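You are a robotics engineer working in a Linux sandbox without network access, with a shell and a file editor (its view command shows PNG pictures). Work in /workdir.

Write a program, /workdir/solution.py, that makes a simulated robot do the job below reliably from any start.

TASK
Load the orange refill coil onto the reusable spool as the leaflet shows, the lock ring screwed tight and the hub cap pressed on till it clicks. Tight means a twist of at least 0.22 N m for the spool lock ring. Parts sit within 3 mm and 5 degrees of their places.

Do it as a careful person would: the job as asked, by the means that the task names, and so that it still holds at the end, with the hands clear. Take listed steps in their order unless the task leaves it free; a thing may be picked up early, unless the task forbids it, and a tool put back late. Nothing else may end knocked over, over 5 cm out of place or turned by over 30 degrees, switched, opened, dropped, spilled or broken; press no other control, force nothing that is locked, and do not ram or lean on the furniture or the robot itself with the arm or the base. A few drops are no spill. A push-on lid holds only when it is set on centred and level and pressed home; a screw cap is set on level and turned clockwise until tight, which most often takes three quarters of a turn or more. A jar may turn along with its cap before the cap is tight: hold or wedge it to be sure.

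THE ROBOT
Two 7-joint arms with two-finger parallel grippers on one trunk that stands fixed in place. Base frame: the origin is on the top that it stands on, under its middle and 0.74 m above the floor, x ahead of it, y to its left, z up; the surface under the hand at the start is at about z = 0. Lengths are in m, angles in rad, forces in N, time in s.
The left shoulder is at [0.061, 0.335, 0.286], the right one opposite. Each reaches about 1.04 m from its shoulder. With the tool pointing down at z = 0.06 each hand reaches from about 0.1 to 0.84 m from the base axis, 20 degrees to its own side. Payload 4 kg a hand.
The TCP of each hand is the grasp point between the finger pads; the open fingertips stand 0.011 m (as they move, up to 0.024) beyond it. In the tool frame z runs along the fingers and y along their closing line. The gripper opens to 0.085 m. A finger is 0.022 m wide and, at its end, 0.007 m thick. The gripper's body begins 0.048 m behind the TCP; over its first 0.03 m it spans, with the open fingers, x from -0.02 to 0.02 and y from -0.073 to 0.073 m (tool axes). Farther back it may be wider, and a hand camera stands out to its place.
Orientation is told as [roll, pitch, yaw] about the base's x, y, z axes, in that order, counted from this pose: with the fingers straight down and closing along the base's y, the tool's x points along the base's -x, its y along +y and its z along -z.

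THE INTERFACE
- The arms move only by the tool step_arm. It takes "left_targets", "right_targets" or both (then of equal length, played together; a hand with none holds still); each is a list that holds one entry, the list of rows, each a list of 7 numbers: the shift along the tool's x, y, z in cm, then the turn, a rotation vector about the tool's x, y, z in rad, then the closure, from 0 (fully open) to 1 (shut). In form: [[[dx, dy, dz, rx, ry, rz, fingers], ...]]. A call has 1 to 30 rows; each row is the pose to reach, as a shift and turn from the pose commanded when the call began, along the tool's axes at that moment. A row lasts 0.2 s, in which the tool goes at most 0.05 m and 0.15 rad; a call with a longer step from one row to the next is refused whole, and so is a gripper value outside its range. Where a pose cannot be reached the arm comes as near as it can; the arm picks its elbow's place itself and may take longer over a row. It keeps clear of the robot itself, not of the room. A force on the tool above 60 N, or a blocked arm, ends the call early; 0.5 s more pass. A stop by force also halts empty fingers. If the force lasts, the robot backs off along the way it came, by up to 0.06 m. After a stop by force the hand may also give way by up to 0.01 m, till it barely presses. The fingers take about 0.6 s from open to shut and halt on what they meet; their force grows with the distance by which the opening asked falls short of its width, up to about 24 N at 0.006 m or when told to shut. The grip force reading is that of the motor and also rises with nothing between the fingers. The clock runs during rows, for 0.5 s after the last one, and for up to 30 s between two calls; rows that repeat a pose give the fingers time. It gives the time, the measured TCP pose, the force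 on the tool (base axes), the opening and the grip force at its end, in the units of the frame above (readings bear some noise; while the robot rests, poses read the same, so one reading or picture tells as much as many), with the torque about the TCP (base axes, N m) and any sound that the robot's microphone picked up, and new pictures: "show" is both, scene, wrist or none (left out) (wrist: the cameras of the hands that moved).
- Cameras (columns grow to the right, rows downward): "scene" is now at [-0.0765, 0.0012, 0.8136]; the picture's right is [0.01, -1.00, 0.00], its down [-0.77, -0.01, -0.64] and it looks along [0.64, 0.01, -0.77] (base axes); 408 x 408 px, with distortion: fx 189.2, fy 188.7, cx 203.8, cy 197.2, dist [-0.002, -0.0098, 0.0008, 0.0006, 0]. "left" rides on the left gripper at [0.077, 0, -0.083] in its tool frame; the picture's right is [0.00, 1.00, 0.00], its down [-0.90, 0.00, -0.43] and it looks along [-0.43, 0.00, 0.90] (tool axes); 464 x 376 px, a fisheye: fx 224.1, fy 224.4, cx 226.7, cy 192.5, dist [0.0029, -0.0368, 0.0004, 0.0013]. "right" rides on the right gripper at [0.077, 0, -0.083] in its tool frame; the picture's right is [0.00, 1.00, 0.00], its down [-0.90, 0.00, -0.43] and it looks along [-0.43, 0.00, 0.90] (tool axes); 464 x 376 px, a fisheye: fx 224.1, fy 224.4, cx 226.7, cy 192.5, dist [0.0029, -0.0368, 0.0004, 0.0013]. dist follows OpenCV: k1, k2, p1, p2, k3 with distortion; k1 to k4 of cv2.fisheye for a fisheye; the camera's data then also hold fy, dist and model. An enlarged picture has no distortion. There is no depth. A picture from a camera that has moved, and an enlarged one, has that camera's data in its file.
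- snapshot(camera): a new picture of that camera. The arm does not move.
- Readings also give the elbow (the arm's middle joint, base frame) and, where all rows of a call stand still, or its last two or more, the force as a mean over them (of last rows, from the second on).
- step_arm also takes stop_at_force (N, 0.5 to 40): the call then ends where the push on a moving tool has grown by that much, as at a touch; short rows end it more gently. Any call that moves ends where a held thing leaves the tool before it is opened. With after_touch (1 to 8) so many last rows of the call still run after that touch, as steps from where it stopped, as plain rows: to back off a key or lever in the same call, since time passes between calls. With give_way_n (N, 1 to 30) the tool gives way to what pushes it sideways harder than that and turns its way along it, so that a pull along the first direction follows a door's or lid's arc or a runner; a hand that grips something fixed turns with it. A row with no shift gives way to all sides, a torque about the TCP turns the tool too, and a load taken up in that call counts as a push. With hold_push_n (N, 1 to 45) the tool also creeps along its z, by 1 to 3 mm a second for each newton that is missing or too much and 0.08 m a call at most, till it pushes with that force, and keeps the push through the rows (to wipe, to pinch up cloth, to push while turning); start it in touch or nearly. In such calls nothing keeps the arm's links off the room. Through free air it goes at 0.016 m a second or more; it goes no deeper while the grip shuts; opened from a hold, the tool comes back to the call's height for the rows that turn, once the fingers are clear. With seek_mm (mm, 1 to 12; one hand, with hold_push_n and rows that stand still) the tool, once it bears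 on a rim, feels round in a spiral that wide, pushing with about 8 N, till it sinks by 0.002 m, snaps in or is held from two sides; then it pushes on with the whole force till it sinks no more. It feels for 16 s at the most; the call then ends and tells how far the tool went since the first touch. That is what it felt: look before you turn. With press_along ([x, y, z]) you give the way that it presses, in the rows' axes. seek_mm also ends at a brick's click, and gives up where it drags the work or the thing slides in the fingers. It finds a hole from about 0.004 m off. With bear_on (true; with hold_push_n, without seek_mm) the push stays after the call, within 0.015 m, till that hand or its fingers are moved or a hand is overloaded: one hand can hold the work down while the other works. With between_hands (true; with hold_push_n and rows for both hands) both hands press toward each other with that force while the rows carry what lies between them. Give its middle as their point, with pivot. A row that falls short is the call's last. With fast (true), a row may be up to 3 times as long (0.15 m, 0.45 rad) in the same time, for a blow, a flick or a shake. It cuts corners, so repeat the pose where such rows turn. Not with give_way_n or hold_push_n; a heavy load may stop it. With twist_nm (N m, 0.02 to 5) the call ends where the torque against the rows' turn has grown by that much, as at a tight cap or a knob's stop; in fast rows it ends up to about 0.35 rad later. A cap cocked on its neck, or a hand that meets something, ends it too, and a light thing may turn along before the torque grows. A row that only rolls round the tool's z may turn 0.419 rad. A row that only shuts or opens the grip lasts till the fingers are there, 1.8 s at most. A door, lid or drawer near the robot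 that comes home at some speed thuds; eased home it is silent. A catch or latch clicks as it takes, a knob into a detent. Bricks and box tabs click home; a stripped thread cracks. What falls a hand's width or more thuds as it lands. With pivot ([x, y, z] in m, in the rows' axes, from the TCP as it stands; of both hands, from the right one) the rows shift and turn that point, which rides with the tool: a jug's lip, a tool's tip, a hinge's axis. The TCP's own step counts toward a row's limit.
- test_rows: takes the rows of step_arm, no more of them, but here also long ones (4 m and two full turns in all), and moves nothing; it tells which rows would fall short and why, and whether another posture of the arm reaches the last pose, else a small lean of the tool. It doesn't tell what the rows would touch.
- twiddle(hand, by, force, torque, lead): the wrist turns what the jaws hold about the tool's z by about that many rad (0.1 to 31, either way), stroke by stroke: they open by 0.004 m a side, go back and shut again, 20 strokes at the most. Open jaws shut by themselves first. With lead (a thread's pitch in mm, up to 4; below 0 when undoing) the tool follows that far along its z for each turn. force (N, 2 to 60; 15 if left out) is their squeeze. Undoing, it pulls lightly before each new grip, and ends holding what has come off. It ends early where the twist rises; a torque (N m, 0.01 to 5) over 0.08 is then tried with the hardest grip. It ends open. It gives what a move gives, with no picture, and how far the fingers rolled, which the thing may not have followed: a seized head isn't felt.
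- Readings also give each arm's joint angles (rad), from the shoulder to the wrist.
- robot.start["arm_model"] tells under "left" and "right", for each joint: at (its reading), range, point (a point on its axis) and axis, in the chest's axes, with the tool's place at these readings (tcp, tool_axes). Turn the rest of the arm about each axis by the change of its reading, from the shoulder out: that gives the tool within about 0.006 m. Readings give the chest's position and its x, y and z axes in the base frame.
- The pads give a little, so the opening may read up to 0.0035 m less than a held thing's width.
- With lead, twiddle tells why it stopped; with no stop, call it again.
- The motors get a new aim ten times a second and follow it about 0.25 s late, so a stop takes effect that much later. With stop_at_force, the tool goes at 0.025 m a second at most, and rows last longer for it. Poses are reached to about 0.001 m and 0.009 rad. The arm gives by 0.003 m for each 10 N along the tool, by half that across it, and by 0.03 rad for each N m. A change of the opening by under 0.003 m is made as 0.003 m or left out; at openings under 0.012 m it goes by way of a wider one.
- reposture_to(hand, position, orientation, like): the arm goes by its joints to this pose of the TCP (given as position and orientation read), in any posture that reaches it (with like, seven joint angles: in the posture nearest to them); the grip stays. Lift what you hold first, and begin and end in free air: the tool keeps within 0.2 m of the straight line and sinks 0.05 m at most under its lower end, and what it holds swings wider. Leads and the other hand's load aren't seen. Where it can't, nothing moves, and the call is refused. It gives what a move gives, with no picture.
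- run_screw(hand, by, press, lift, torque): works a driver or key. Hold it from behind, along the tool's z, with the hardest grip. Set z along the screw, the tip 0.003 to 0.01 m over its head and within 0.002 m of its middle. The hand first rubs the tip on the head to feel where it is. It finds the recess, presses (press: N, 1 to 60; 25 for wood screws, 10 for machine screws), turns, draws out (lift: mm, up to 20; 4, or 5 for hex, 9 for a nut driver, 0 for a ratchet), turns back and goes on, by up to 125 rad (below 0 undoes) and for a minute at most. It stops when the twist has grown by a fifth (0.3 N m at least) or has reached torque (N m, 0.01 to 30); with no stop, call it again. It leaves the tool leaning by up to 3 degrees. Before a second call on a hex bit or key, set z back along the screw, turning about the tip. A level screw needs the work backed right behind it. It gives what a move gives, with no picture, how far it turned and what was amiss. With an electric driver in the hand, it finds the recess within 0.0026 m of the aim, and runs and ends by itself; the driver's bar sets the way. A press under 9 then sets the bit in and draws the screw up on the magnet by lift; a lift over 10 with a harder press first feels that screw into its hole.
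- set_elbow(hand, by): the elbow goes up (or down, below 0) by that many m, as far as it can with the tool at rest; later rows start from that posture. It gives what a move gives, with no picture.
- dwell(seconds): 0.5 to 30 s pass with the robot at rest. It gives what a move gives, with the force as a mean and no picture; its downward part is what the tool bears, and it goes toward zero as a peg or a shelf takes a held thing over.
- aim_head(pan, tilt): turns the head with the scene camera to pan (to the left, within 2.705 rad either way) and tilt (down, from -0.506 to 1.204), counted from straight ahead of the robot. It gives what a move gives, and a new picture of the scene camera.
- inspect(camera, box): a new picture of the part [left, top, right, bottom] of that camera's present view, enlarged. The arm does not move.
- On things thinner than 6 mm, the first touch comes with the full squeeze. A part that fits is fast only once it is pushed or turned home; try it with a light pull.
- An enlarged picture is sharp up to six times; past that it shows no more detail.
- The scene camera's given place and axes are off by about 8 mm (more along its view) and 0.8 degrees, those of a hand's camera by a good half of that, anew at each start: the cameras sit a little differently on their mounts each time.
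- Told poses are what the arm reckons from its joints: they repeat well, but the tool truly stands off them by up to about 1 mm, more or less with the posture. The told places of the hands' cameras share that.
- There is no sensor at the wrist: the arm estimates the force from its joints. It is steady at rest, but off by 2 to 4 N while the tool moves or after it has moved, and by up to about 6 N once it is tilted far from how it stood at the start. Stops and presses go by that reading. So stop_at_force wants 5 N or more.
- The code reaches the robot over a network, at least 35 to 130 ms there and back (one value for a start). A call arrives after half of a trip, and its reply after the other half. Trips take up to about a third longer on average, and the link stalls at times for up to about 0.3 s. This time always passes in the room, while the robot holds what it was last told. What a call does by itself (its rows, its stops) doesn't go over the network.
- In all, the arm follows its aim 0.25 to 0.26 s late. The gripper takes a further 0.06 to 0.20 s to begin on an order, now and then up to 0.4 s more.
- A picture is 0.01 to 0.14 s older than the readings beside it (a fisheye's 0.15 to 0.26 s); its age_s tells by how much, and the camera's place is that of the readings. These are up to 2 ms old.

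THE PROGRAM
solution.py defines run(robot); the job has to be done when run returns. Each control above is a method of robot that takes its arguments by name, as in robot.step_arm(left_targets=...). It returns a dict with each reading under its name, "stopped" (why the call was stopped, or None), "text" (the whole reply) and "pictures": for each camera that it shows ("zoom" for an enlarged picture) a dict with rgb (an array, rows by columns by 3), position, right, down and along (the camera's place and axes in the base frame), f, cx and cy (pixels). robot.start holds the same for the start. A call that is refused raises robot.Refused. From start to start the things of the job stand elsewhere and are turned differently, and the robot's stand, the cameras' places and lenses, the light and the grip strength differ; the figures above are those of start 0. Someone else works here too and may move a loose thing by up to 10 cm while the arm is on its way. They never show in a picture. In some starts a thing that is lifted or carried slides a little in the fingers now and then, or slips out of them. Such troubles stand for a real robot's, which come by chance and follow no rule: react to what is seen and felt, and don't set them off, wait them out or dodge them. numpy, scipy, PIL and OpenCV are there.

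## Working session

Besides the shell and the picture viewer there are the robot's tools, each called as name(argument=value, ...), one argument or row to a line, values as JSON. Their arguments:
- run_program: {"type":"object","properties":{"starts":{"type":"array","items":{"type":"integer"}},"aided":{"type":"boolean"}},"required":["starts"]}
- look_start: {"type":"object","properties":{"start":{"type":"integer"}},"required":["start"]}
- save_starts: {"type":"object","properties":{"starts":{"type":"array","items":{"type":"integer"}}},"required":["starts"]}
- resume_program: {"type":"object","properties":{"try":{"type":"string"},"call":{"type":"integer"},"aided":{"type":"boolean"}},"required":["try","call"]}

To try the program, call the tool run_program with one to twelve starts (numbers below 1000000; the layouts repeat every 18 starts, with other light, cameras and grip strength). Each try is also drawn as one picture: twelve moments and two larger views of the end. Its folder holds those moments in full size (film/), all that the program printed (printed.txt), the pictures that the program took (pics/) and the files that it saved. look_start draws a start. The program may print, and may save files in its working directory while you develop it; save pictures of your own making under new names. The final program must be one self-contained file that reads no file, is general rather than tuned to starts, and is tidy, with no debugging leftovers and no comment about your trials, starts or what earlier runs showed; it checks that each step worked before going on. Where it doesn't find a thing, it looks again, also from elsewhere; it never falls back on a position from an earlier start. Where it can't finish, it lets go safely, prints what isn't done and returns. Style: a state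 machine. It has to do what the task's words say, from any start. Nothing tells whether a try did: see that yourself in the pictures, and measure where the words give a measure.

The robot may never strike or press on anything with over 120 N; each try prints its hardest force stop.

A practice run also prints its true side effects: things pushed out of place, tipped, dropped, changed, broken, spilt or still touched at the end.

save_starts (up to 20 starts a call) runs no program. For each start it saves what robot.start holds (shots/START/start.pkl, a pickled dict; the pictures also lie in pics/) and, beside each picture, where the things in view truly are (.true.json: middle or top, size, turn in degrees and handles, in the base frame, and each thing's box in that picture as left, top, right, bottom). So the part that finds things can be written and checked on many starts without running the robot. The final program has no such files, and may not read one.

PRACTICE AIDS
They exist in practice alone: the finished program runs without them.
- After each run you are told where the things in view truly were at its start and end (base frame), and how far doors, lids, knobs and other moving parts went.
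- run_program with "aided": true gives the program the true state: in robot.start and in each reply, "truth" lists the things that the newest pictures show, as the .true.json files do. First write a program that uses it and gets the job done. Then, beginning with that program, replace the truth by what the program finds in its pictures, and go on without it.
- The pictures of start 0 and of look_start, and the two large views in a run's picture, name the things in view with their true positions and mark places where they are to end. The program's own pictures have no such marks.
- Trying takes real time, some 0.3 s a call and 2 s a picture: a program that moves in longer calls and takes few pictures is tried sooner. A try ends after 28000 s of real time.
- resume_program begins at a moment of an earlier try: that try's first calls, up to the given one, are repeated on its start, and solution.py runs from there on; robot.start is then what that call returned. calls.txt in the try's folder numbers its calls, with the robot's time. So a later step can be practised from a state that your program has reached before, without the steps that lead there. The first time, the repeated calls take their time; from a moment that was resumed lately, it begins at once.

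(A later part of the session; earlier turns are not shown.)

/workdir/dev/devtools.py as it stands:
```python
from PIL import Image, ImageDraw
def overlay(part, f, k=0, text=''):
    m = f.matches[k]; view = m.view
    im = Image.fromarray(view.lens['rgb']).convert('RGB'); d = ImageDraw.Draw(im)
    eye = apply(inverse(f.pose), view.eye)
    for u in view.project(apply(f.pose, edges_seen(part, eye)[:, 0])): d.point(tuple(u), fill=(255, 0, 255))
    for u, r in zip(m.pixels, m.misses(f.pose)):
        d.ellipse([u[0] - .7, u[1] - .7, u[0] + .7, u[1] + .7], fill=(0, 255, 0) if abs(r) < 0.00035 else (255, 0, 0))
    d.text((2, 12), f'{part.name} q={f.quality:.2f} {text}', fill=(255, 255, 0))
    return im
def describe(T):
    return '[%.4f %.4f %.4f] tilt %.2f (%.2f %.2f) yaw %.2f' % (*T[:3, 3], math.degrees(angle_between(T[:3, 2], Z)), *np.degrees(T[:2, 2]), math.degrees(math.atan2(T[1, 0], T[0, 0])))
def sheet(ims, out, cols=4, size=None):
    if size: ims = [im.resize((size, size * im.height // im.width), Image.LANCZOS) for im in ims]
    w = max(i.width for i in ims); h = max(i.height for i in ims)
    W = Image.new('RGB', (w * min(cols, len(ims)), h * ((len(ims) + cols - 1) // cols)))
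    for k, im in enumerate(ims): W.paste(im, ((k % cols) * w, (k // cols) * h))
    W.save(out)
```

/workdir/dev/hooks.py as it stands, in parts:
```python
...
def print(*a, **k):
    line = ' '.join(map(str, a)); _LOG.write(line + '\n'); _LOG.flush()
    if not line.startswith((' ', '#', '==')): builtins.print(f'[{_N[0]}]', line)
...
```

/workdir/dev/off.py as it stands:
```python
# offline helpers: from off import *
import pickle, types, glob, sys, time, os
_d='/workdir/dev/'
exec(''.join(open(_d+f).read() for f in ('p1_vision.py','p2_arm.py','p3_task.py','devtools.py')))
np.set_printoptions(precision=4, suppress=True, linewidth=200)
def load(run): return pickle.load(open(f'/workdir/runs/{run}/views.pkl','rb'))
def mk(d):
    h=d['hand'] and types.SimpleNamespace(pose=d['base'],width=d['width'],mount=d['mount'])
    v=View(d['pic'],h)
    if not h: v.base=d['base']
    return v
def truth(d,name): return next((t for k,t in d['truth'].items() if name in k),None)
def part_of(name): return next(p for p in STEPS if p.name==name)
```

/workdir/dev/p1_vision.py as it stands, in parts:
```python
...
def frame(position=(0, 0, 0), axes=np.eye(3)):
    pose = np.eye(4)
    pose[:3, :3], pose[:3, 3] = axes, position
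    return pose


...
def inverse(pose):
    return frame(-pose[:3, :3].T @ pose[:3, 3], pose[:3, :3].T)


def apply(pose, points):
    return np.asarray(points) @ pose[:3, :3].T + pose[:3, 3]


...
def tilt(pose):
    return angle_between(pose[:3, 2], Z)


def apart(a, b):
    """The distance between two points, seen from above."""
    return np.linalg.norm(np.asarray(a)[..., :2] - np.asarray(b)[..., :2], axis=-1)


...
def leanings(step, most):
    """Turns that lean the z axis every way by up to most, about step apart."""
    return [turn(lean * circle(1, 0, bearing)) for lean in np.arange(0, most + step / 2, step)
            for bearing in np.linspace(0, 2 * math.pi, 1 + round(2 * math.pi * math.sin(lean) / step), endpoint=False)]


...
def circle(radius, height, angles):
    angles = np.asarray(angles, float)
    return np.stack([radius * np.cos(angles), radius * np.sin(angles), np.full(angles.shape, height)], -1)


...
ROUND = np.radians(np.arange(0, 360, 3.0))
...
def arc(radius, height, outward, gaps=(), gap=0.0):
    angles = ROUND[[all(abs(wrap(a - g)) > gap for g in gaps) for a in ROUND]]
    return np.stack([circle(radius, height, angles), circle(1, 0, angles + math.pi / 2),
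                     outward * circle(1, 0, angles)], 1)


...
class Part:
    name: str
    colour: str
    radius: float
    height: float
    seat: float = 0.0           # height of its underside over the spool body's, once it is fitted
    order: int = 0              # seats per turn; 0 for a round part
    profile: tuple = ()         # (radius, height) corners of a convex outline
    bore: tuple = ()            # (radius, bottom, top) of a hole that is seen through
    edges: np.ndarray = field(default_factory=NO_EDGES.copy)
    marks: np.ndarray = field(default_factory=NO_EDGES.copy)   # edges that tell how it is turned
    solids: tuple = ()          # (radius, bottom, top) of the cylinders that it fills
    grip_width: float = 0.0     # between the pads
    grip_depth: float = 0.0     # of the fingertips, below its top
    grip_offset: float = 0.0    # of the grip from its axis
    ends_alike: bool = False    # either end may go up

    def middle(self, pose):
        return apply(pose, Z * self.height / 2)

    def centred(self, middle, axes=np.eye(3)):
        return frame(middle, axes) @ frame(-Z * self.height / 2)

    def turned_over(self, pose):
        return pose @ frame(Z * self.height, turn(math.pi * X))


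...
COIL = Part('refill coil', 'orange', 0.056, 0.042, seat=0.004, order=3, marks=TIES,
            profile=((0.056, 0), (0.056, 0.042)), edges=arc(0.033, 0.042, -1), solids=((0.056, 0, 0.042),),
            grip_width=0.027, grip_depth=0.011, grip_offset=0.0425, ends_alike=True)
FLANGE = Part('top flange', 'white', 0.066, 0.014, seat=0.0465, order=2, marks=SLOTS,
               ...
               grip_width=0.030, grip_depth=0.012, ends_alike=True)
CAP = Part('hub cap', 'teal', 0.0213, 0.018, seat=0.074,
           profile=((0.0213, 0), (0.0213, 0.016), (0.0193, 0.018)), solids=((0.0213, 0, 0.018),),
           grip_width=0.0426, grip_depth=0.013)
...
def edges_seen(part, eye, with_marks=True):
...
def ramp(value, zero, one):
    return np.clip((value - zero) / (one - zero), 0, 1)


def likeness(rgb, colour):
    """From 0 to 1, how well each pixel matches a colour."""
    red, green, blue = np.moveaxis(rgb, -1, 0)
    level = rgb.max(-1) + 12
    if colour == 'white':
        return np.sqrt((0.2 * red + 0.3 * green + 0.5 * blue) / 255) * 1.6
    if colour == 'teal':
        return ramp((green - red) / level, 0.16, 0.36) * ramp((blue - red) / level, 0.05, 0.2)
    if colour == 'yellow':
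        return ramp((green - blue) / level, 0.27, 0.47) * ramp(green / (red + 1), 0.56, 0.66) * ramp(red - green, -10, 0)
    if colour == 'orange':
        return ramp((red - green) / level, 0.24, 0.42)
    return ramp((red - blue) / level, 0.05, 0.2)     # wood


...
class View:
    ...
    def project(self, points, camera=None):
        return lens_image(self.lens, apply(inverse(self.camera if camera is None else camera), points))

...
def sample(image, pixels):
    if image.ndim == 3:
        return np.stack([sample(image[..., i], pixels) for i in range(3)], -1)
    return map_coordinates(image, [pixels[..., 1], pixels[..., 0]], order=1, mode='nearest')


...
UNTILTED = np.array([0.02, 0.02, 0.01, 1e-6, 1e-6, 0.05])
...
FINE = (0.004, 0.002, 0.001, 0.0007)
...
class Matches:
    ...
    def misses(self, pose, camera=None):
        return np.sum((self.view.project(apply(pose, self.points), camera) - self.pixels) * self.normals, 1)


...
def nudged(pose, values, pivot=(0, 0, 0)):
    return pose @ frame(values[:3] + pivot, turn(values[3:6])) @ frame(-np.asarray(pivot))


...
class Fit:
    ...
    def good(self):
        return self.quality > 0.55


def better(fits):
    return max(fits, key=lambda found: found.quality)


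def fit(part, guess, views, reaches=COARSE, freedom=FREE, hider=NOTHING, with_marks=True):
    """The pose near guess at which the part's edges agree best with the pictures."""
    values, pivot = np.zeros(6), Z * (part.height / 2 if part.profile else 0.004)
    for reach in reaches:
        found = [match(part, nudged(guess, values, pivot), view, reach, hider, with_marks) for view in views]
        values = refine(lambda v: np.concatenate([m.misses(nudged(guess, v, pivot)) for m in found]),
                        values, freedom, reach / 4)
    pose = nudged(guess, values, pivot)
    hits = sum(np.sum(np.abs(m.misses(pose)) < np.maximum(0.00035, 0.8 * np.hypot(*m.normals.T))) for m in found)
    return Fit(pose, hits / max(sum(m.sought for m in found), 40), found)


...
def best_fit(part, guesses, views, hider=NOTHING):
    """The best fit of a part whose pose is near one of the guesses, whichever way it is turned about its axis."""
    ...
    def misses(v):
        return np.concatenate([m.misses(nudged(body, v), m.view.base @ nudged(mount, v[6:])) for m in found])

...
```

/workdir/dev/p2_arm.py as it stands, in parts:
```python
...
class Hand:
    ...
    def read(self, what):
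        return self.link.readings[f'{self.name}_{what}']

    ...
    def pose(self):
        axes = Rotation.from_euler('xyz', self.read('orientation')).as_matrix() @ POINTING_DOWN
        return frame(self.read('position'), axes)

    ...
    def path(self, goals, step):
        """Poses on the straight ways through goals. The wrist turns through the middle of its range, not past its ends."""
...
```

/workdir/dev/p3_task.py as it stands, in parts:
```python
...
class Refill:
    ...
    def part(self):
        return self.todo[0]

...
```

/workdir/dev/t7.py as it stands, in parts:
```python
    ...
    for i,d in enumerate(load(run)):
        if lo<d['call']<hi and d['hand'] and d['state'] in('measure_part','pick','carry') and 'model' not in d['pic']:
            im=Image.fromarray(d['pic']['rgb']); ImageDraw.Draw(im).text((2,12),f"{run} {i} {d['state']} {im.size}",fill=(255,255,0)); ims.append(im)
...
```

```bash
cd /workdir/dev && cat > t8.py <<'E'
from off import *
D=load('015_start105')
vs=[mk(d) for d in D if 31<d['call']<38 and d['hand'] and 'model' not in d['pic']]
g=frame((0.632,-0.247,0.009))
f=best_fit(COIL,[g],vs); print(describe(f.pose),f.quality)
f0=fit(COIL,g,vs,with_marks=False); print(f0.quality)
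ims=[overlay(COIL,f0,k).resize((928,928),Image.LANCZOS) for k in (0,1)]
sheet(ims,'/tmp/a.png',2)
E
python3 t8.py; grep -hE "^# (best|pick|measure_grip).* refill coil" ../runs/01[235]*/log.txt | grep -oE "q [0-9.]+" | sort | uniq -c | tr '\n' ' '
```

```text
[0.6322 -0.2469 0.0080] tilt 0.33 (-0.33 -0.02) yaw -3.92 0.5214285714285715
0.5214285714285715
      1 q 0.10       2 q 0.11       2 q 0.12       1 q 0.13       1 q 0.14       1 q 0.15       2 q 0.16       2 q 0.17       2 q 0.18       2 q 0.19       1 q 0.24       1 q 0.26       1 q 0.29       2 q 0.48       2 q 0.53       1 q 0.54       1 q 0.58       2 q 0.63       2 q 0.66       3 q 0.67       2 q 0.69       6 q 0.70       6 q 0.71       4 q 0.72       9 q 0.73       9 q 0.74       7 q 0.75       5 q 0.76      11 q 0.77      10 q 0.78       7 q 0.79       8 q 0.80       4 q 0.81       1 q 0.82       8 q 0.83       4 q 0.84       3 q 0.85       1 q 0.86       2 q 0.87       2 q 0.88       3 q 0.89       1 q 0.90       1 q 0.92 
```

View /tmp/a.png

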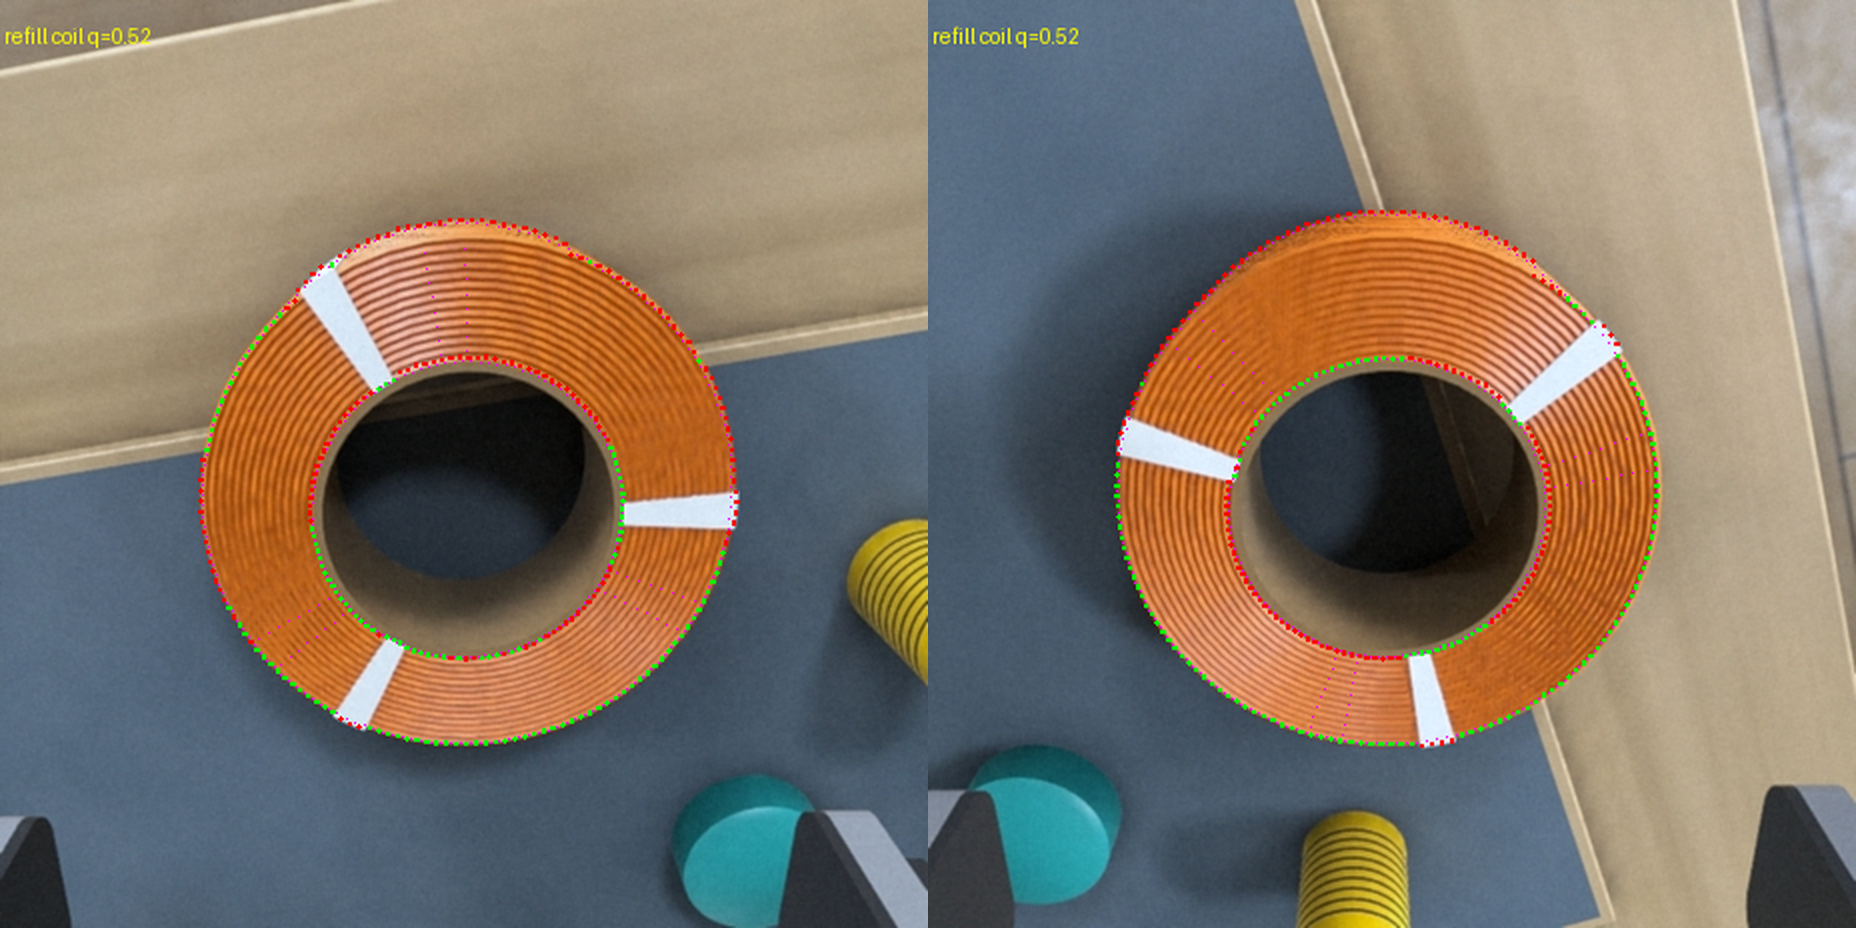

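```bash
cd /workdir/dev && grep -E "^# (best|pick|measure_grip).* refill coil" ../runs/01[235]*/log.txt | grep -E "q 0\.(4|5|6[0-7])" | sed -E 's/mid \[[^]]*\]//; s/..\/runs\///' | cut -c1-200
cat > t8.py <<'E'
from off import *
D=load('015_start105')
vs=[mk(d) for d in D if 31<d['call']<38 and d['hand'] and 'model' not in d['pic']]
g=frame((0.632,-0.247,0.009))
f0=fit(COIL,g,vs,with_marks=False); print(f0.quality)
v=vs[0]
im=Image.fromarray(v.lens['rgb']).crop((150,95,330,275)).resize((900,900),Image.BICUBIC); d=ImageDraw.Draw(im)
for u in v.project(apply(f0.pose,edges_seen(COIL,apply(inverse(f0.pose),v.eye),False)[:,0])):
    x,y=(u+0.5-(150,95))*5; d.ellipse([x-1.5,y-1.5,x+1.5,y+1.5],fill=(0,0,255))
m=f0.matches[0]
for u in m.pixels:
    x,y=(u+0.5-(150,95))*5; d.ellipse([x-1.5,y-1.5,x+1.5,y+1.5],fill=(0,255,0))
D2=[d for d in D if d['state']=='pick' and d['part']=='refill coil'][0]
im2=Image.fromarray(D2['pic']['rgb']).resize((900,900),Image.BICUBIC)
sheet([im,im2],'/tmp/a.png',2)
E
python3 t8.py
```

```text
013_start10/log.txt:# best 0.1s refill coil [0.5112 0.0247 0.0125] tilt 0.61 (-0.36 -0.50) yaw 4.53  q 0.54 [8] TRUE [0.51, 0.024, 0.034] yaw -30.0 tilt 0
013_start12/log.txt:# best 1.6s refill coil [0.5360 -0.1975 0.0090] tilt 0.46 (-0.30 0.34) yaw 17.07  q 0.58 [0] TRUE [0.535, -0.197, 0.03] yaw -13.0 tilt 0
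013_start14/log.txt:# measure_grip refill coil [0.5088 0.0303 0.0964] tilt 0.20 (-0.04 -0.19) yaw 0.28  q 0.63 [2] TRUE [0.509, 0.03, 0.118] yaw 90.0 tilt 0
013_start3/log.txt:# measure_grip refill coil [0.5109 -0.0694 0.0971] tilt 0.19 (-0.00 0.19) yaw 0.09  q 0.67 [2] TRUE [0.51, -0.07, 0.118] yaw 90.0 tilt 0
015_start101/log.txt:# best 1.8s refill coil [0.5366 -0.0240 0.0396] tilt 34.42 (12.99 -29.67) yaw 1.90  q 0.48 [4] TRUE [0.542, -0.034, 0.058] yaw -137.0 tilt 34
015_start102/log.txt:# pick refill coil [0.5360 -0.1973 0.0089] tilt 0.27 (0.01 -0.27) yaw 17.28  q 0.67 [1] TRUE [0.535, -0.199, 0.05] yaw -14.0 tilt 0
015_start105/log.txt:# best 1.8s refill coil [0.6323 -0.2469 0.0081] tilt 0.53 (-0.53 -0.03) yaw 5.27  q 0.53 [0] TRUE [0.632, -0.247, 0.03] yaw -8.0 tilt 0
015_start105/log.txt:# best 1.9s refill coil [0.6319 -0.2464 0.0084] tilt 0.64 (0.60 -0.23) yaw 22.43  q 0.63 [5] TRUE [0.632, -0.247, 0.03] yaw -8.0 tilt 0
015_start105/log.txt:# pick refill coil [0.6323 -0.2458 0.0087] tilt 0.29 (-0.06 -0.28) yaw 22.40  q 0.66 [6] TRUE [0.633, -0.247, 0.05] yaw -8.0 tilt 0
015_start105/log.txt:# best 2.0s refill coil [0.5436 -0.0982 0.0113] tilt 3.05 (0.69 -2.97) yaw 5.17  q 0.48 [9] TRUE [0.544, -0.099, 0.033] yaw -30.0 tilt 3
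015_start105/log.txt:# best 1.8s refill coil [0.5439 -0.0980 0.0111] tilt 3.34 (0.55 -3.29) yaw 4.58  q 0.53 [10] TRUE [0.544, -0.099, 0.033] yaw -30.0 tilt 3
015_start116/log.txt:# best 2.0s refill coil [0.5074 -0.0739 0.0661] tilt 40.63 (-19.23 -31.96) yaw 97.76  q 0.66 [4] TRUE [0.5, -0.086, 0.082] yaw -53.0 tilt 40
015_start116/log.txt:# measure_grip refill coil [0.5099 -0.0701 0.0959] tilt 0.14 (0.09 0.11) yaw -2.82  q 0.67 [6] TRUE [0.51, -0.071, 0.117] yaw -153.0 tilt 0
0.5214285714285715
```

View /tmp/a.png

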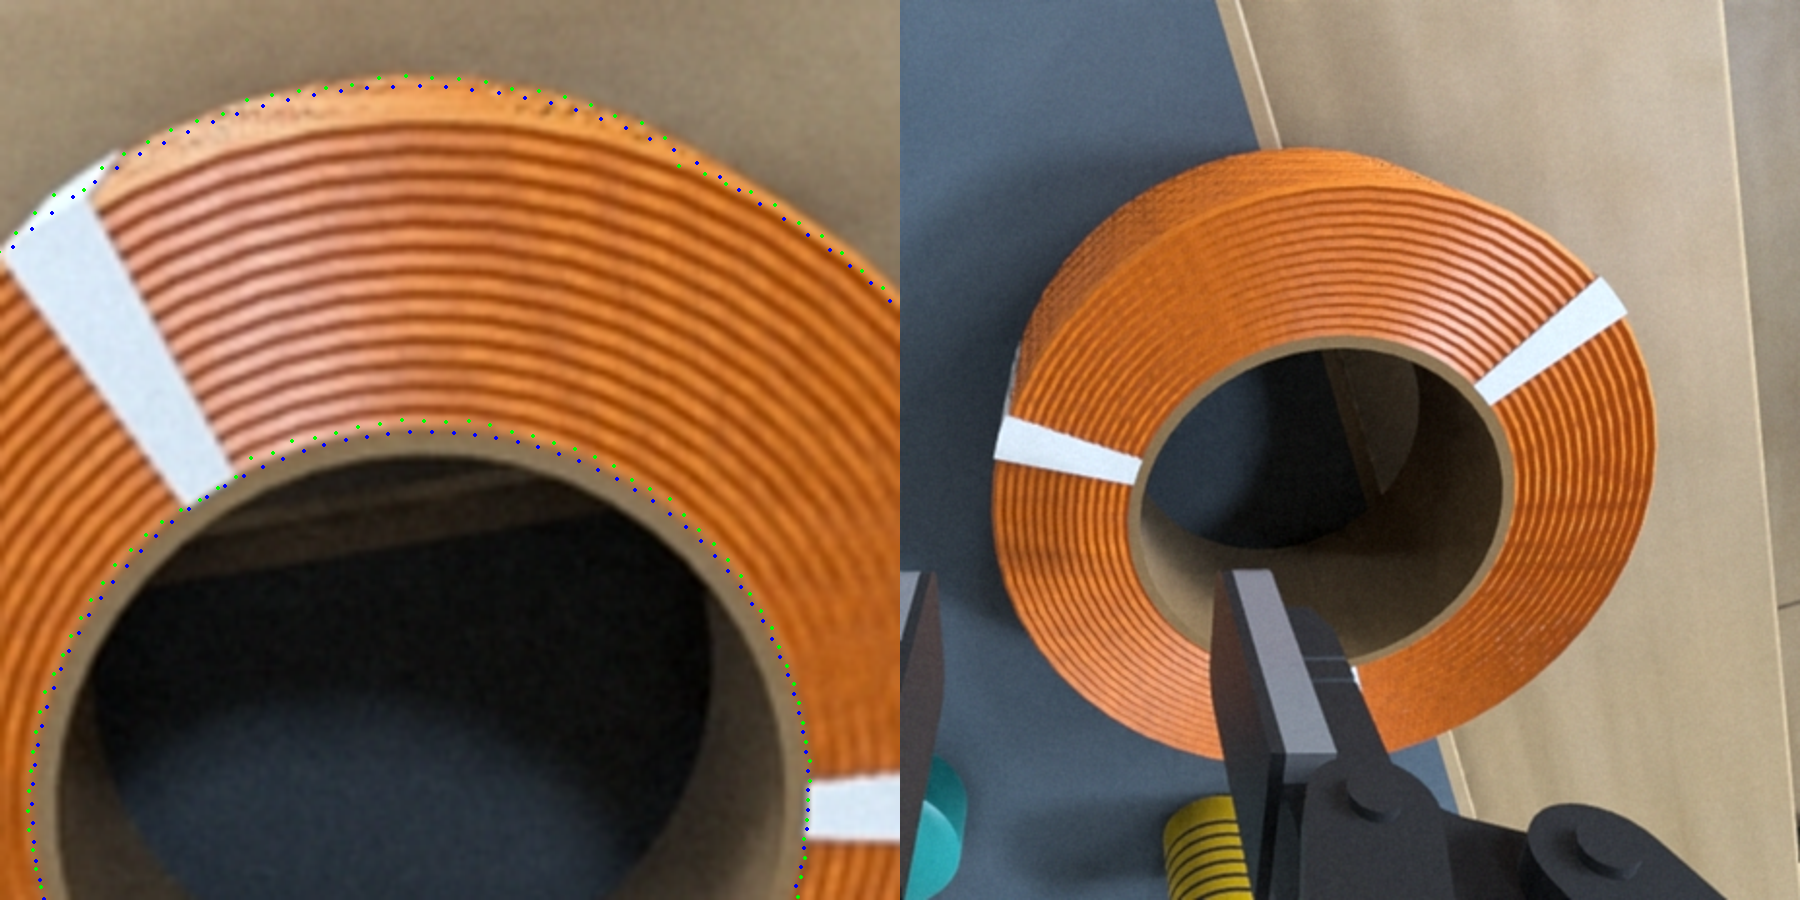

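```bash
cd /workdir/dev && nproc && cat > t8.py <<'E'
from off import *
from multiprocessing import Pool
runs=[os.path.basename(r) for r in sorted(glob.glob('/workdir/runs/01[35]_start*'))]
def one(run):
    D=load(run)
    ds=[d for d in D if d['state']=='measure_part' and d['part']=='refill coil' and d['hand'] and 'model' not in d['pic']][:2]
    t=truth(ds[1],'coil'); vs=[mk(d) for d in ds]
    g=frame((*t['centre'][:2],0.009))
    f=fit(COIL,g,vs,with_marks=False)
    out=[]
    for m in f.matches:
        r=np.hypot(*m.points[:,:2].T); z=m.points[:,2]; mis=m.misses(f.pose)
        out.append([np.median(mis[k]) if k.any() else np.nan for k in (r<0.04,(r>0.04)&(z>0.04),(r>0.04)&(z<0.002))])
    qs=[]
    for R in (0.056,0.0563,0.0566):
        for r in (0.033,0.0333,0.0336):
            P=replace(COIL,profile=((R,0),(R,0.042)),edges=arc(r,0.042,-1))
            ff=fit(P,g,vs,with_marks=False); qs.append((ff.quality,ff.pose[2,3]*1000,math.degrees(tilt(ff.pose))))
    return run,np.array(out).mean(0)*1000,np.array(qs)
with Pool(4) as p: R=p.map(one,runs)
for run,o,q in R: print(run,o.round(2),q[:,0].round(2))
print(np.mean([q for _,_,q in R],0).round(2).T)
E
python3 t8.py
```

```text
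2multiprocessing.pool.RemoteTraceback: 
"""
Traceback (most recent call last):
  File "/workdir/dev/t8.py", line 7, in one
    t=truth(ds[1],'coil'); vs=[mk(d) for d in ds]
            ~~^^^
IndexError: list index out of range
"""

The above exception was the direct cause of the following exception:

Traceback (most recent call last):
  File "/workdir/dev/t8.py", line 20, in <module>
    with Pool(4) as p: R=p.map(one,runs)
                         ~~~~~^^^^^^^^^^
IndexError: list index out of range
```

```bash
cd /workdir/dev && sed -i "s/runs=\[os.path.basename(r) for r in sorted(glob.glob('\/workdir\/runs\/01\[35\]_start\*'))\]/runs=[os.path.basename(r) for r in sorted(glob.glob('\/workdir\/runs\/01[35]_start*')) if '013_start8' not in r]/; s/Pool(4)/Pool(2)/" t8.py && OMP_NUM_THREADS=1 python3 t8.py
```

```text
013_start10 [ 0.05 -0.17 -0.24] [0.82 0.71 0.56 0.84 0.81 0.67 0.79 0.84 0.73]
013_start11 [ 0.08 -0.1  -0.14] [0.78 0.73 0.61 0.81 0.76 0.71 0.7  0.75 0.72]
013_start12 [ 0.03 -0.08 -0.23] [0.58 0.56 0.52 0.68 0.62 0.61 0.62 0.64 0.58]
013_start14 [-0.09 -0.04  0.04] [0.87 0.7  0.54 0.87 0.79 0.66 0.82 0.84 0.67]
013_start15 [ 0.34 -0.29 -0.7 ] [0.58 0.71 0.64 0.74 0.78 0.73 0.68 0.75 0.74]
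013_start2 [0.07 0.05  nan] [0.82 0.8  0.65 0.75 0.77 0.73 0.64 0.77 0.76]
013_start3 [ 0.23 -0.09 -0.17] [0.74 0.79 0.74 0.76 0.81 0.79 0.67 0.7  0.81]
013_start4 [ 0.19 -0.15 -0.31] [0.74 0.78 0.67 0.8  0.87 0.79 0.71 0.79 0.79]
013_start5 [ 0.24 -0.28 -0.58] [0.63 0.74 0.6  0.73 0.85 0.76 0.72 0.82 0.79]
013_start7 [ 0.1  -0.05 -0.27] [0.84 0.81 0.64 0.82 0.85 0.76 0.68 0.87 0.81]
013_start9 [ 0.16  0.03 -0.17] [0.76 0.76 0.65 0.69 0.73 0.67 0.62 0.71 0.74]
015_start100 [ 0.14 -0.15 -0.3 ] [0.79 0.74 0.56 0.79 0.81 0.73 0.77 0.85 0.76]
015_start101 [-0.08 -0.07 -0.04] [0.86 0.73 0.59 0.87 0.78 0.66 0.81 0.87 0.73]
015_start102 [ 0.22 -0.3  -0.43] [0.6  0.7  0.61 0.77 0.86 0.72 0.75 0.81 0.81]
015_start103 [ 0.07 -0.22 -0.17] [0.78 0.71 0.57 0.86 0.82 0.69 0.74 0.8  0.77]
015_start104 [ 0.2  -0.28 -0.45] [0.66 0.74 0.56 0.76 0.83 0.72 0.77 0.8  0.78]
015_start105 [ 0.44 -0.16 -0.78] [0.52 0.66 0.67 0.57 0.74 0.8  0.57 0.66 0.77]
015_start106 [ 0.06 -0.3  -0.29] [0.71 0.66 0.52 0.9  0.81 0.64 0.86 0.82 0.73]
015_start108 [0.14 0.01 0.04] [0.84 0.8  0.72 0.74 0.84 0.76 0.66 0.76 0.79]
015_start116 [ 0.19 -0.18 -0.18] [0.69 0.78 0.65 0.76 0.83 0.74 0.68 0.74 0.76]
015_start16 [ 0.13 -0.19 -0.28] [0.76 0.74 0.65 0.83 0.87 0.71 0.79 0.86 0.8 ]
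015_start17 [ 0.17 -0.09 -0.15] [0.74 0.79 0.64 0.8  0.8  0.78 0.73 0.82 0.84]
015_start8 [ 0.14 -0.19 -0.31] [0.73 0.74 0.62 0.81 0.85 0.71 0.79 0.82 0.79]
[[0.73 0.73 0.62 0.78 0.8  0.72 0.72 0.79 0.76]
 [8.71 8.8  8.76 8.45 8.3  8.09 8.03 8.08 7.89]
 [0.96 1.25 1.6  0.77 1.06 1.23 0.57 0.85 1.09]]
```

```bash
cd /workdir/dev && cat > t9.py <<'E'
from off import *
for r in sorted(glob.glob('/workdir/runs/01[235]_start*')):
    run=os.path.basename(r)
    try: D=load(run)
    except Exception as e: continue
    last={}; out=[]; touched=set()
    for d in D:
        if d['state'] in ('carry','recover','check','lay_down'): touched.add(d['part'])
        for k,t in d['truth'].items():
            c=np.array(t['centre'])
            if k in last and apart(c,last[k])>0.015 and not any(p and p in k for p in touched): out.append(f"{k} {apart(c,last[k]):.3f} at call {d['call']} {d['state']} ({d['part']})")
            last[k]=c
    print(run,out)
E
python3 t9.py; tail -n 12 ../runs/013_start10/printed.txt
```

```text
012_start0 ['spool top flange 0.060 at call 64 pick (top flange)']
012_start1 []
012_start13 ['spool top flange 0.047 at call 61 pick (top flange)', 'desiccant capsule 0.078 at call 151 measure_part (desiccant capsule)']
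012_start6 []
013_start10 ['filament refill coil 0.084 at call 36 pick (refill coil)']
013_start11 []
013_start12 ['filament refill coil 0.063 at call 36 pick (refill coil)']
013_start14 ['spool lock ring 0.085 at call 90 pick (lock ring)', 'desiccant capsule 0.092 at call 163 measure_part (desiccant capsule)']
013_start15 []
013_start2 []
013_start3 []
013_start4 []
013_start5 ['spool lock ring 0.021 at call 91 pick (lock ring)']
013_start7 ['spool lock ring 0.053 at call 92 pick (lock ring)']
013_start8 []
013_start9 []
015_start100 []
015_start101 ['spool top flange 0.059 at call 96 pick (top flange)']
015_start102 []
015_start103 []
015_start104 []
015_start105 []
015_start106 []
015_start108 []
015_start116 []
015_start16 []
015_start17 []
015_start8 []
[36] refill coil: it is no longer where it was seen
[209] heard : snap
[215] the spool is loaded
[215] SUMMARY [] time 356.6
```

```bash
cd /workdir/dev && cat > t10.py <<'E'
from off import *
# radial profile of the flipped cap's underside
D=load('015_start16')
vs=[mk(D[i]) for i in (149,151,152)]
g=CAP.turned_over(frame((0.510,-0.109,0.009)))
f=fit(CAP,g,vs[:2],FINE); print(describe(f.pose),f.quality)
for v in vs:
    f=fit(CAP,f.pose,[v],FINE,UNTILTED)
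    for z in (0,0.001):
        rs=np.arange(0.016,0.0215,0.00025)
        prof=np.array([sample(v.rgb,v.project(apply(f.pose,circle(r,z,ROUND)))) for r in rs])
        ch=np.linalg.norm(prof[2:]-prof[:-2],axis=-1)/(prof[1:-1].mean(-1)+30)
        print(z,' '.join('%.2f:%.2f'%(1000*r,c) for r,c in zip(rs[1:-1],np.median(ch,1))))
E
python3 t10.py; head -5 ../runs/015_start8/calls.txt; sed -n 178,186p ../runs/015_start8/calls.txt | cut -c1-150
```

```text
[0.5096 -0.1081 0.0269] tilt 179.35 (0.26 0.60) yaw 2.33 1.0
0 16.25:0.04 16.50:0.04 16.75:0.05 17.00:0.04 17.25:0.04 17.50:0.09 17.75:0.25 18.00:0.44 18.25:0.41 18.50:0.16 18.75:0.17 19.00:0.33 19.25:0.24 19.50:0.05 19.75:0.01 20.00:0.01 20.25:0.01 20.50:0.01 20.75:0.06 21.00:0.27
0.001 16.25:0.04 16.50:0.04 16.75:0.04 17.00:0.04 17.25:0.04 17.50:0.05 17.75:0.11 18.00:0.42 18.25:0.59 18.50:0.33 18.75:0.12 19.00:0.16 19.25:0.15 19.50:0.06 19.75:0.01 20.00:0.01 20.25:0.01 20.50:0.01 20.75:0.02 21.00:0.07
0 16.25:0.04 16.50:0.04 16.75:0.04 17.00:0.04 17.25:0.06 17.50:0.10 17.75:0.22 18.00:0.41 18.25:0.27 18.50:0.19 18.75:0.22 19.00:0.35 19.25:0.27 19.50:0.07 19.75:0.01 20.00:0.01 20.25:0.01 20.50:0.01 20.75:0.06 21.00:0.27
0.001 16.25:0.04 16.50:0.04 16.75:0.03 17.00:0.04 17.25:0.05 17.50:0.05 17.75:0.11 18.00:0.42 18.25:0.62 18.50:0.35 18.75:0.11 19.00:0.14 19.25:0.23 19.50:0.08 19.75:0.02 20.00:0.01 20.25:0.01 20.50:0.01 20.75:0.02 21.00:0.08
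0 16.25:0.04 16.50:0.03 16.75:0.04 17.00:0.04 17.25:0.06 17.50:0.13 17.75:0.29 18.00:0.26 18.25:0.11 18.50:0.07 18.75:0.24 19.00:0.40 19.25:0.32 19.50:0.07 19.75:0.01 20.00:0.01 20.25:0.01 20.50:0.01 20.75:0.04 21.00:0.24
0.001 16.25:0.03 16.50:0.04 16.75:0.04 17.00:0.03 17.25:0.04 17.50:0.04 17.75:0.05 18.00:0.34 18.25:0.70 18.50:0.45 18.75:0.11 19.00:0.09 19.25:0.10 19.50:0.08 19.75:0.02 20.00:0.01 20.25:0.01 20.50:0.01 20.75:0.01 21.00:0.05
1 1.2 s step_arm
2 11.7 s reposture_to
3 12.5 s step_arm
4 18.2 s reposture_to
5 19.4 s step_arm
178 262.8 s step_arm
179 263.8 s step_arm
180 265.4 s step_arm
181 266.8 s step_arm
182 267.7 s step_arm
183 268.7 s step_arm
184 269.7 s step_arm
185 271.5 s step_arm
186 271.6 s test_rows
```

```bash
cd /workdir/dev && python3 - <<'E'
import re
s=open('p1_vision.py').read()
s=s.replace("""    ends_alike: bool = False    # either end may go up
""","""    ends_alike: bool = False    # either end may go up
    roughness: float = 0.0      # of its edges
""")
s=s.replace("""            profile=((0.056, 0), (0.056, 0.042)), edges=arc(0.033, 0.042, -1), solids=((0.056, 0, 0.042),),
            grip_width=0.027, grip_depth=0.011, grip_offset=0.0425, ends_alike=True)""","""            profile=((0.0562, 0), (0.0562, 0.042)), edges=arc(0.0332, 0.042, -1), solids=((0.056, 0, 0.042),),
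            grip_width=0.027, grip_depth=0.011, grip_offset=0.0425, ends_alike=True, roughness=0.00025)""")
s=s.replace("""CAP = Part('hub cap', 'teal', 0.0213, 0.018, seat=0.074,
""","""CAP = Part('hub cap', 'teal', 0.0213, 0.018, seat=0.074, edges=arc(0.0182, 0, -1),
""")
s=s.replace("""    return ramp((red - blue) / level, 0.05, 0.2)     # wood
""","")
s=s.replace("""    if colour == 'orange':
        return ramp((red - green) / level, 0.24, 0.42)
""","""    return ramp((red - green) / level, 0.24, 0.42)      # orange
""")
s=s.replace("""        return self.quality > 0.55
""","""        return self.quality > 0.55

    @property
    def support(self):
        \"\"\"How many more edge points were found than missed.\"\"\"
        return (2 * self.quality - 1) * sum(m.sought for m in self.matches)
""")
s=s.replace("""                        values, freedom, reach / 4)
    pose = nudged(guess, values, pivot)
    hits = sum(np.sum(np.abs(m.misses(pose)) < np.maximum(0.00035, 0.8 * np.hypot(*m.normals.T))) for m in found)
""","""                        values, freedom, reach / 4 + part.roughness)
    pose = nudged(guess, values, pivot)
    hits = sum(np.sum(np.abs(m.misses(pose)) < np.maximum(0.00035, 0.8 * np.hypot(*m.normals.T)) + part.roughness)
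               for m in found)
""")
open('p1_vision.py','w').write(s)
E
cat > t11.py <<'E'
from off import *
from multiprocessing import Pool
runs=[os.path.basename(r) for r in sorted(glob.glob('/workdir/runs/01[235]_start*'))]
def one(run):
    D=load(run); out=[]
    zs=[d for d in D if d['state']=='measure_part' and d['hand'] and 'model' not in d['pic'] and d['part'] in ('lock ring','hub cap')]
    k=0; n=0
    while k+1<len(zs) and n<7:
        a,b=zs[k],zs[k+1]
        if b['call']-a['call']>4 or a['part']!=b['part']: k+=1; continue
        k+=2; n+=1
        P=part_of(a['part']); t=truth(b,P.name); vs=[mk(a),mk(b)]
        gs=[P.centred(t['centre'],ax) for ax in leanings(0.52,math.pi/2)]
        f=better([fit(P,g,vs) for g in (gs[:1] if t['tilt'] in(0,180) else gs)])
        if not f.good: continue
        pose=f.pose if f.pose[2,2]>0 else P.turned_over(f.pose)
        u,o=fit(P,pose,vs,FINE),fit(P,P.turned_over(pose),vs,FINE)
        out.append(f"{run} {P.name} tilt {t['tilt']} up {u.quality:.2f} {u.support:.0f} over {o.quality:.2f} {o.support:.0f} diff {o.support-u.support:.0f}")
    return out
with Pool(2) as p: R=p.map(one,runs)
L=sum(R,[])
for name in ('ring','cap'):
    for l in sorted((l for l in L if name in l),key=lambda l:float(l.split()[-1])): print(l)
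E
OMP_NUM_THREADS=1 python3 t11.py
```

```text
013_start7 lock ring tilt 13 up 0.95 480 over 0.64 148 diff -332
012_start1 lock ring tilt 12 up 0.93 463 over 0.65 159 diff -304
015_start104 lock ring tilt 14 up 0.92 446 over 0.64 151 diff -295
015_start100 lock ring tilt 41 up 0.93 448 over 0.65 154 diff -294
013_start7 lock ring tilt 0 up 0.93 465 over 0.66 175 diff -290
015_start16 lock ring tilt 0 up 0.96 494 over 0.69 205 diff -289
013_start15 lock ring tilt 0 up 0.95 475 over 0.68 196 diff -279
012_start0 lock ring tilt 0 up 0.94 471 over 0.69 198 diff -273
015_start16 lock ring tilt 40 up 0.83 342 over 0.57 74 diff -268
015_start106 lock ring tilt 0 up 0.98 508 over 0.74 252 diff -256
013_start3 lock ring tilt 0 up 0.97 507 over 0.74 257 diff -250
015_start16 lock ring tilt 0 up 0.91 433 over 0.67 183 diff -250
013_start15 lock ring tilt 0 up 0.92 444 over 0.69 198 diff -246
015_start100 lock ring tilt 0 up 0.92 446 over 0.69 204 diff -242
015_start8 lock ring tilt 0 up 0.99 524 over 0.78 294 diff -230
015_start101 lock ring tilt 0 up 0.90 425 over 0.68 196 diff -229
013_start4 lock ring tilt 0 up 0.88 408 over 0.67 180 diff -228
013_start5 lock ring tilt 0 up 0.97 505 over 0.76 278 diff -227
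013_start10 lock ring tilt 0 up 0.90 423 over 0.69 198 diff -225
013_start5 lock ring tilt 0 up 0.97 505 over 0.77 284 diff -221
013_start9 lock ring tilt 0 up 1.00 533 over 0.79 314 diff -219
015_start8 lock ring tilt 0 up 0.91 441 over 0.72 234 diff -207
013_start14 lock ring tilt 0 up 0.91 439 over 0.72 238 diff -201
013_start12 lock ring tilt 0 up 1.00 533 over 0.81 333 diff -200
015_start106 lock ring tilt 0 up 0.95 479 over 0.77 293 diff -186
013_start2 lock ring tilt 0 up 0.97 500 over 0.80 315 diff -185
012_start6 lock ring tilt 0 up 0.90 428 over 0.74 258 diff -170
013_start11 lock ring tilt 0 up 0.95 482 over 0.80 316 diff -166
013_start14 lock ring tilt 14 up 0.94 466 over 0.79 304 diff -162
015_start8 lock ring tilt 4 up 0.89 418 over 0.74 260 diff -158
012_start13 lock ring tilt 18 up 0.93 455 over 0.84 360 diff -95
015_start101 lock ring tilt 180 up 0.62 131 over 0.74 259 diff 128
015_start104 lock ring tilt 180 up 0.81 328 over 0.99 526 diff 198
015_start101 lock ring tilt 180 up 0.81 327 over 1.00 535 diff 208
015_start101 lock ring tilt 180 up 0.76 273 over 0.95 483 diff 210
015_start104 lock ring tilt 180 up 0.77 293 over 0.99 525 diff 232
015_start104 lock ring tilt 180 up 0.75 268 over 0.97 507 diff 239
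015_start104 lock ring tilt 180 up 0.77 283 over 0.99 529 diff 246
015_start101 lock ring tilt 180 up 0.76 275 over 0.99 523 diff 248
015_start101 lock ring tilt 180 up 0.76 277 over 1.00 530 diff 253
015_start104 lock ring tilt 180 up 0.70 212 over 0.98 508 diff 296
015_start106 hub cap tilt 0 up 0.93 272 over 0.53 30 diff -242
015_start8 hub cap tilt 0 up 0.99 314 over 0.56 72 diff -242
012_start0 hub cap tilt 0 up 1.00 320 over 0.57 80 diff -240
012_start13 hub cap tilt 0 up 0.99 312 over 0.56 72 diff -240
013_start2 hub cap tilt 0 up 0.99 314 over 0.57 74 diff -240
013_start3 hub cap tilt 0 up 1.00 320 over 0.57 80 diff -240
013_start4 hub cap tilt 0 up 1.00 320 over 0.57 80 diff -240
013_start7 hub cap tilt 0 up 0.98 310 over 0.56 70 diff -240
015_start100 hub cap tilt 0 up 1.00 320 over 0.57 80 diff -240
015_start100 hub cap tilt 0 up 1.00 320 over 0.57 80 diff -240
015_start16 hub cap tilt 0 up 0.98 310 over 0.56 70 diff -240
013_start12 hub cap tilt 0 up 1.00 318 over 0.57 80 diff -238
015_start106 hub cap tilt 0 up 0.99 312 over 0.57 74 diff -238
013_start11 hub cap tilt 0 up 0.99 314 over 0.57 78 diff -236
013_start15 hub cap tilt 0 up 0.89 252 over 0.52 18 diff -234
012_start1 hub cap tilt 0 up 0.95 290 over 0.55 58 diff -232
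013_start14 hub cap tilt 19 up 0.99 312 over 0.57 80 diff -232
013_start5 hub cap tilt 17 up 0.98 310 over 0.57 84 diff -226
013_start9 hub cap tilt 0 up 0.71 136 over 0.42 -90 diff -226
015_start8 hub cap tilt 0 up 0.91 264 over 0.54 42 diff -222
013_start10 hub cap tilt 0 up 0.88 244 over 0.55 60 diff -184
015_start16 hub cap tilt 180 up 1.00 320 over 0.85 396 diff 76
015_start16 hub cap tilt 180 up 1.00 320 over 0.98 536 diff 216
015_start16 hub cap tilt 180 up 1.00 320 over 0.98 536 diff 216
```

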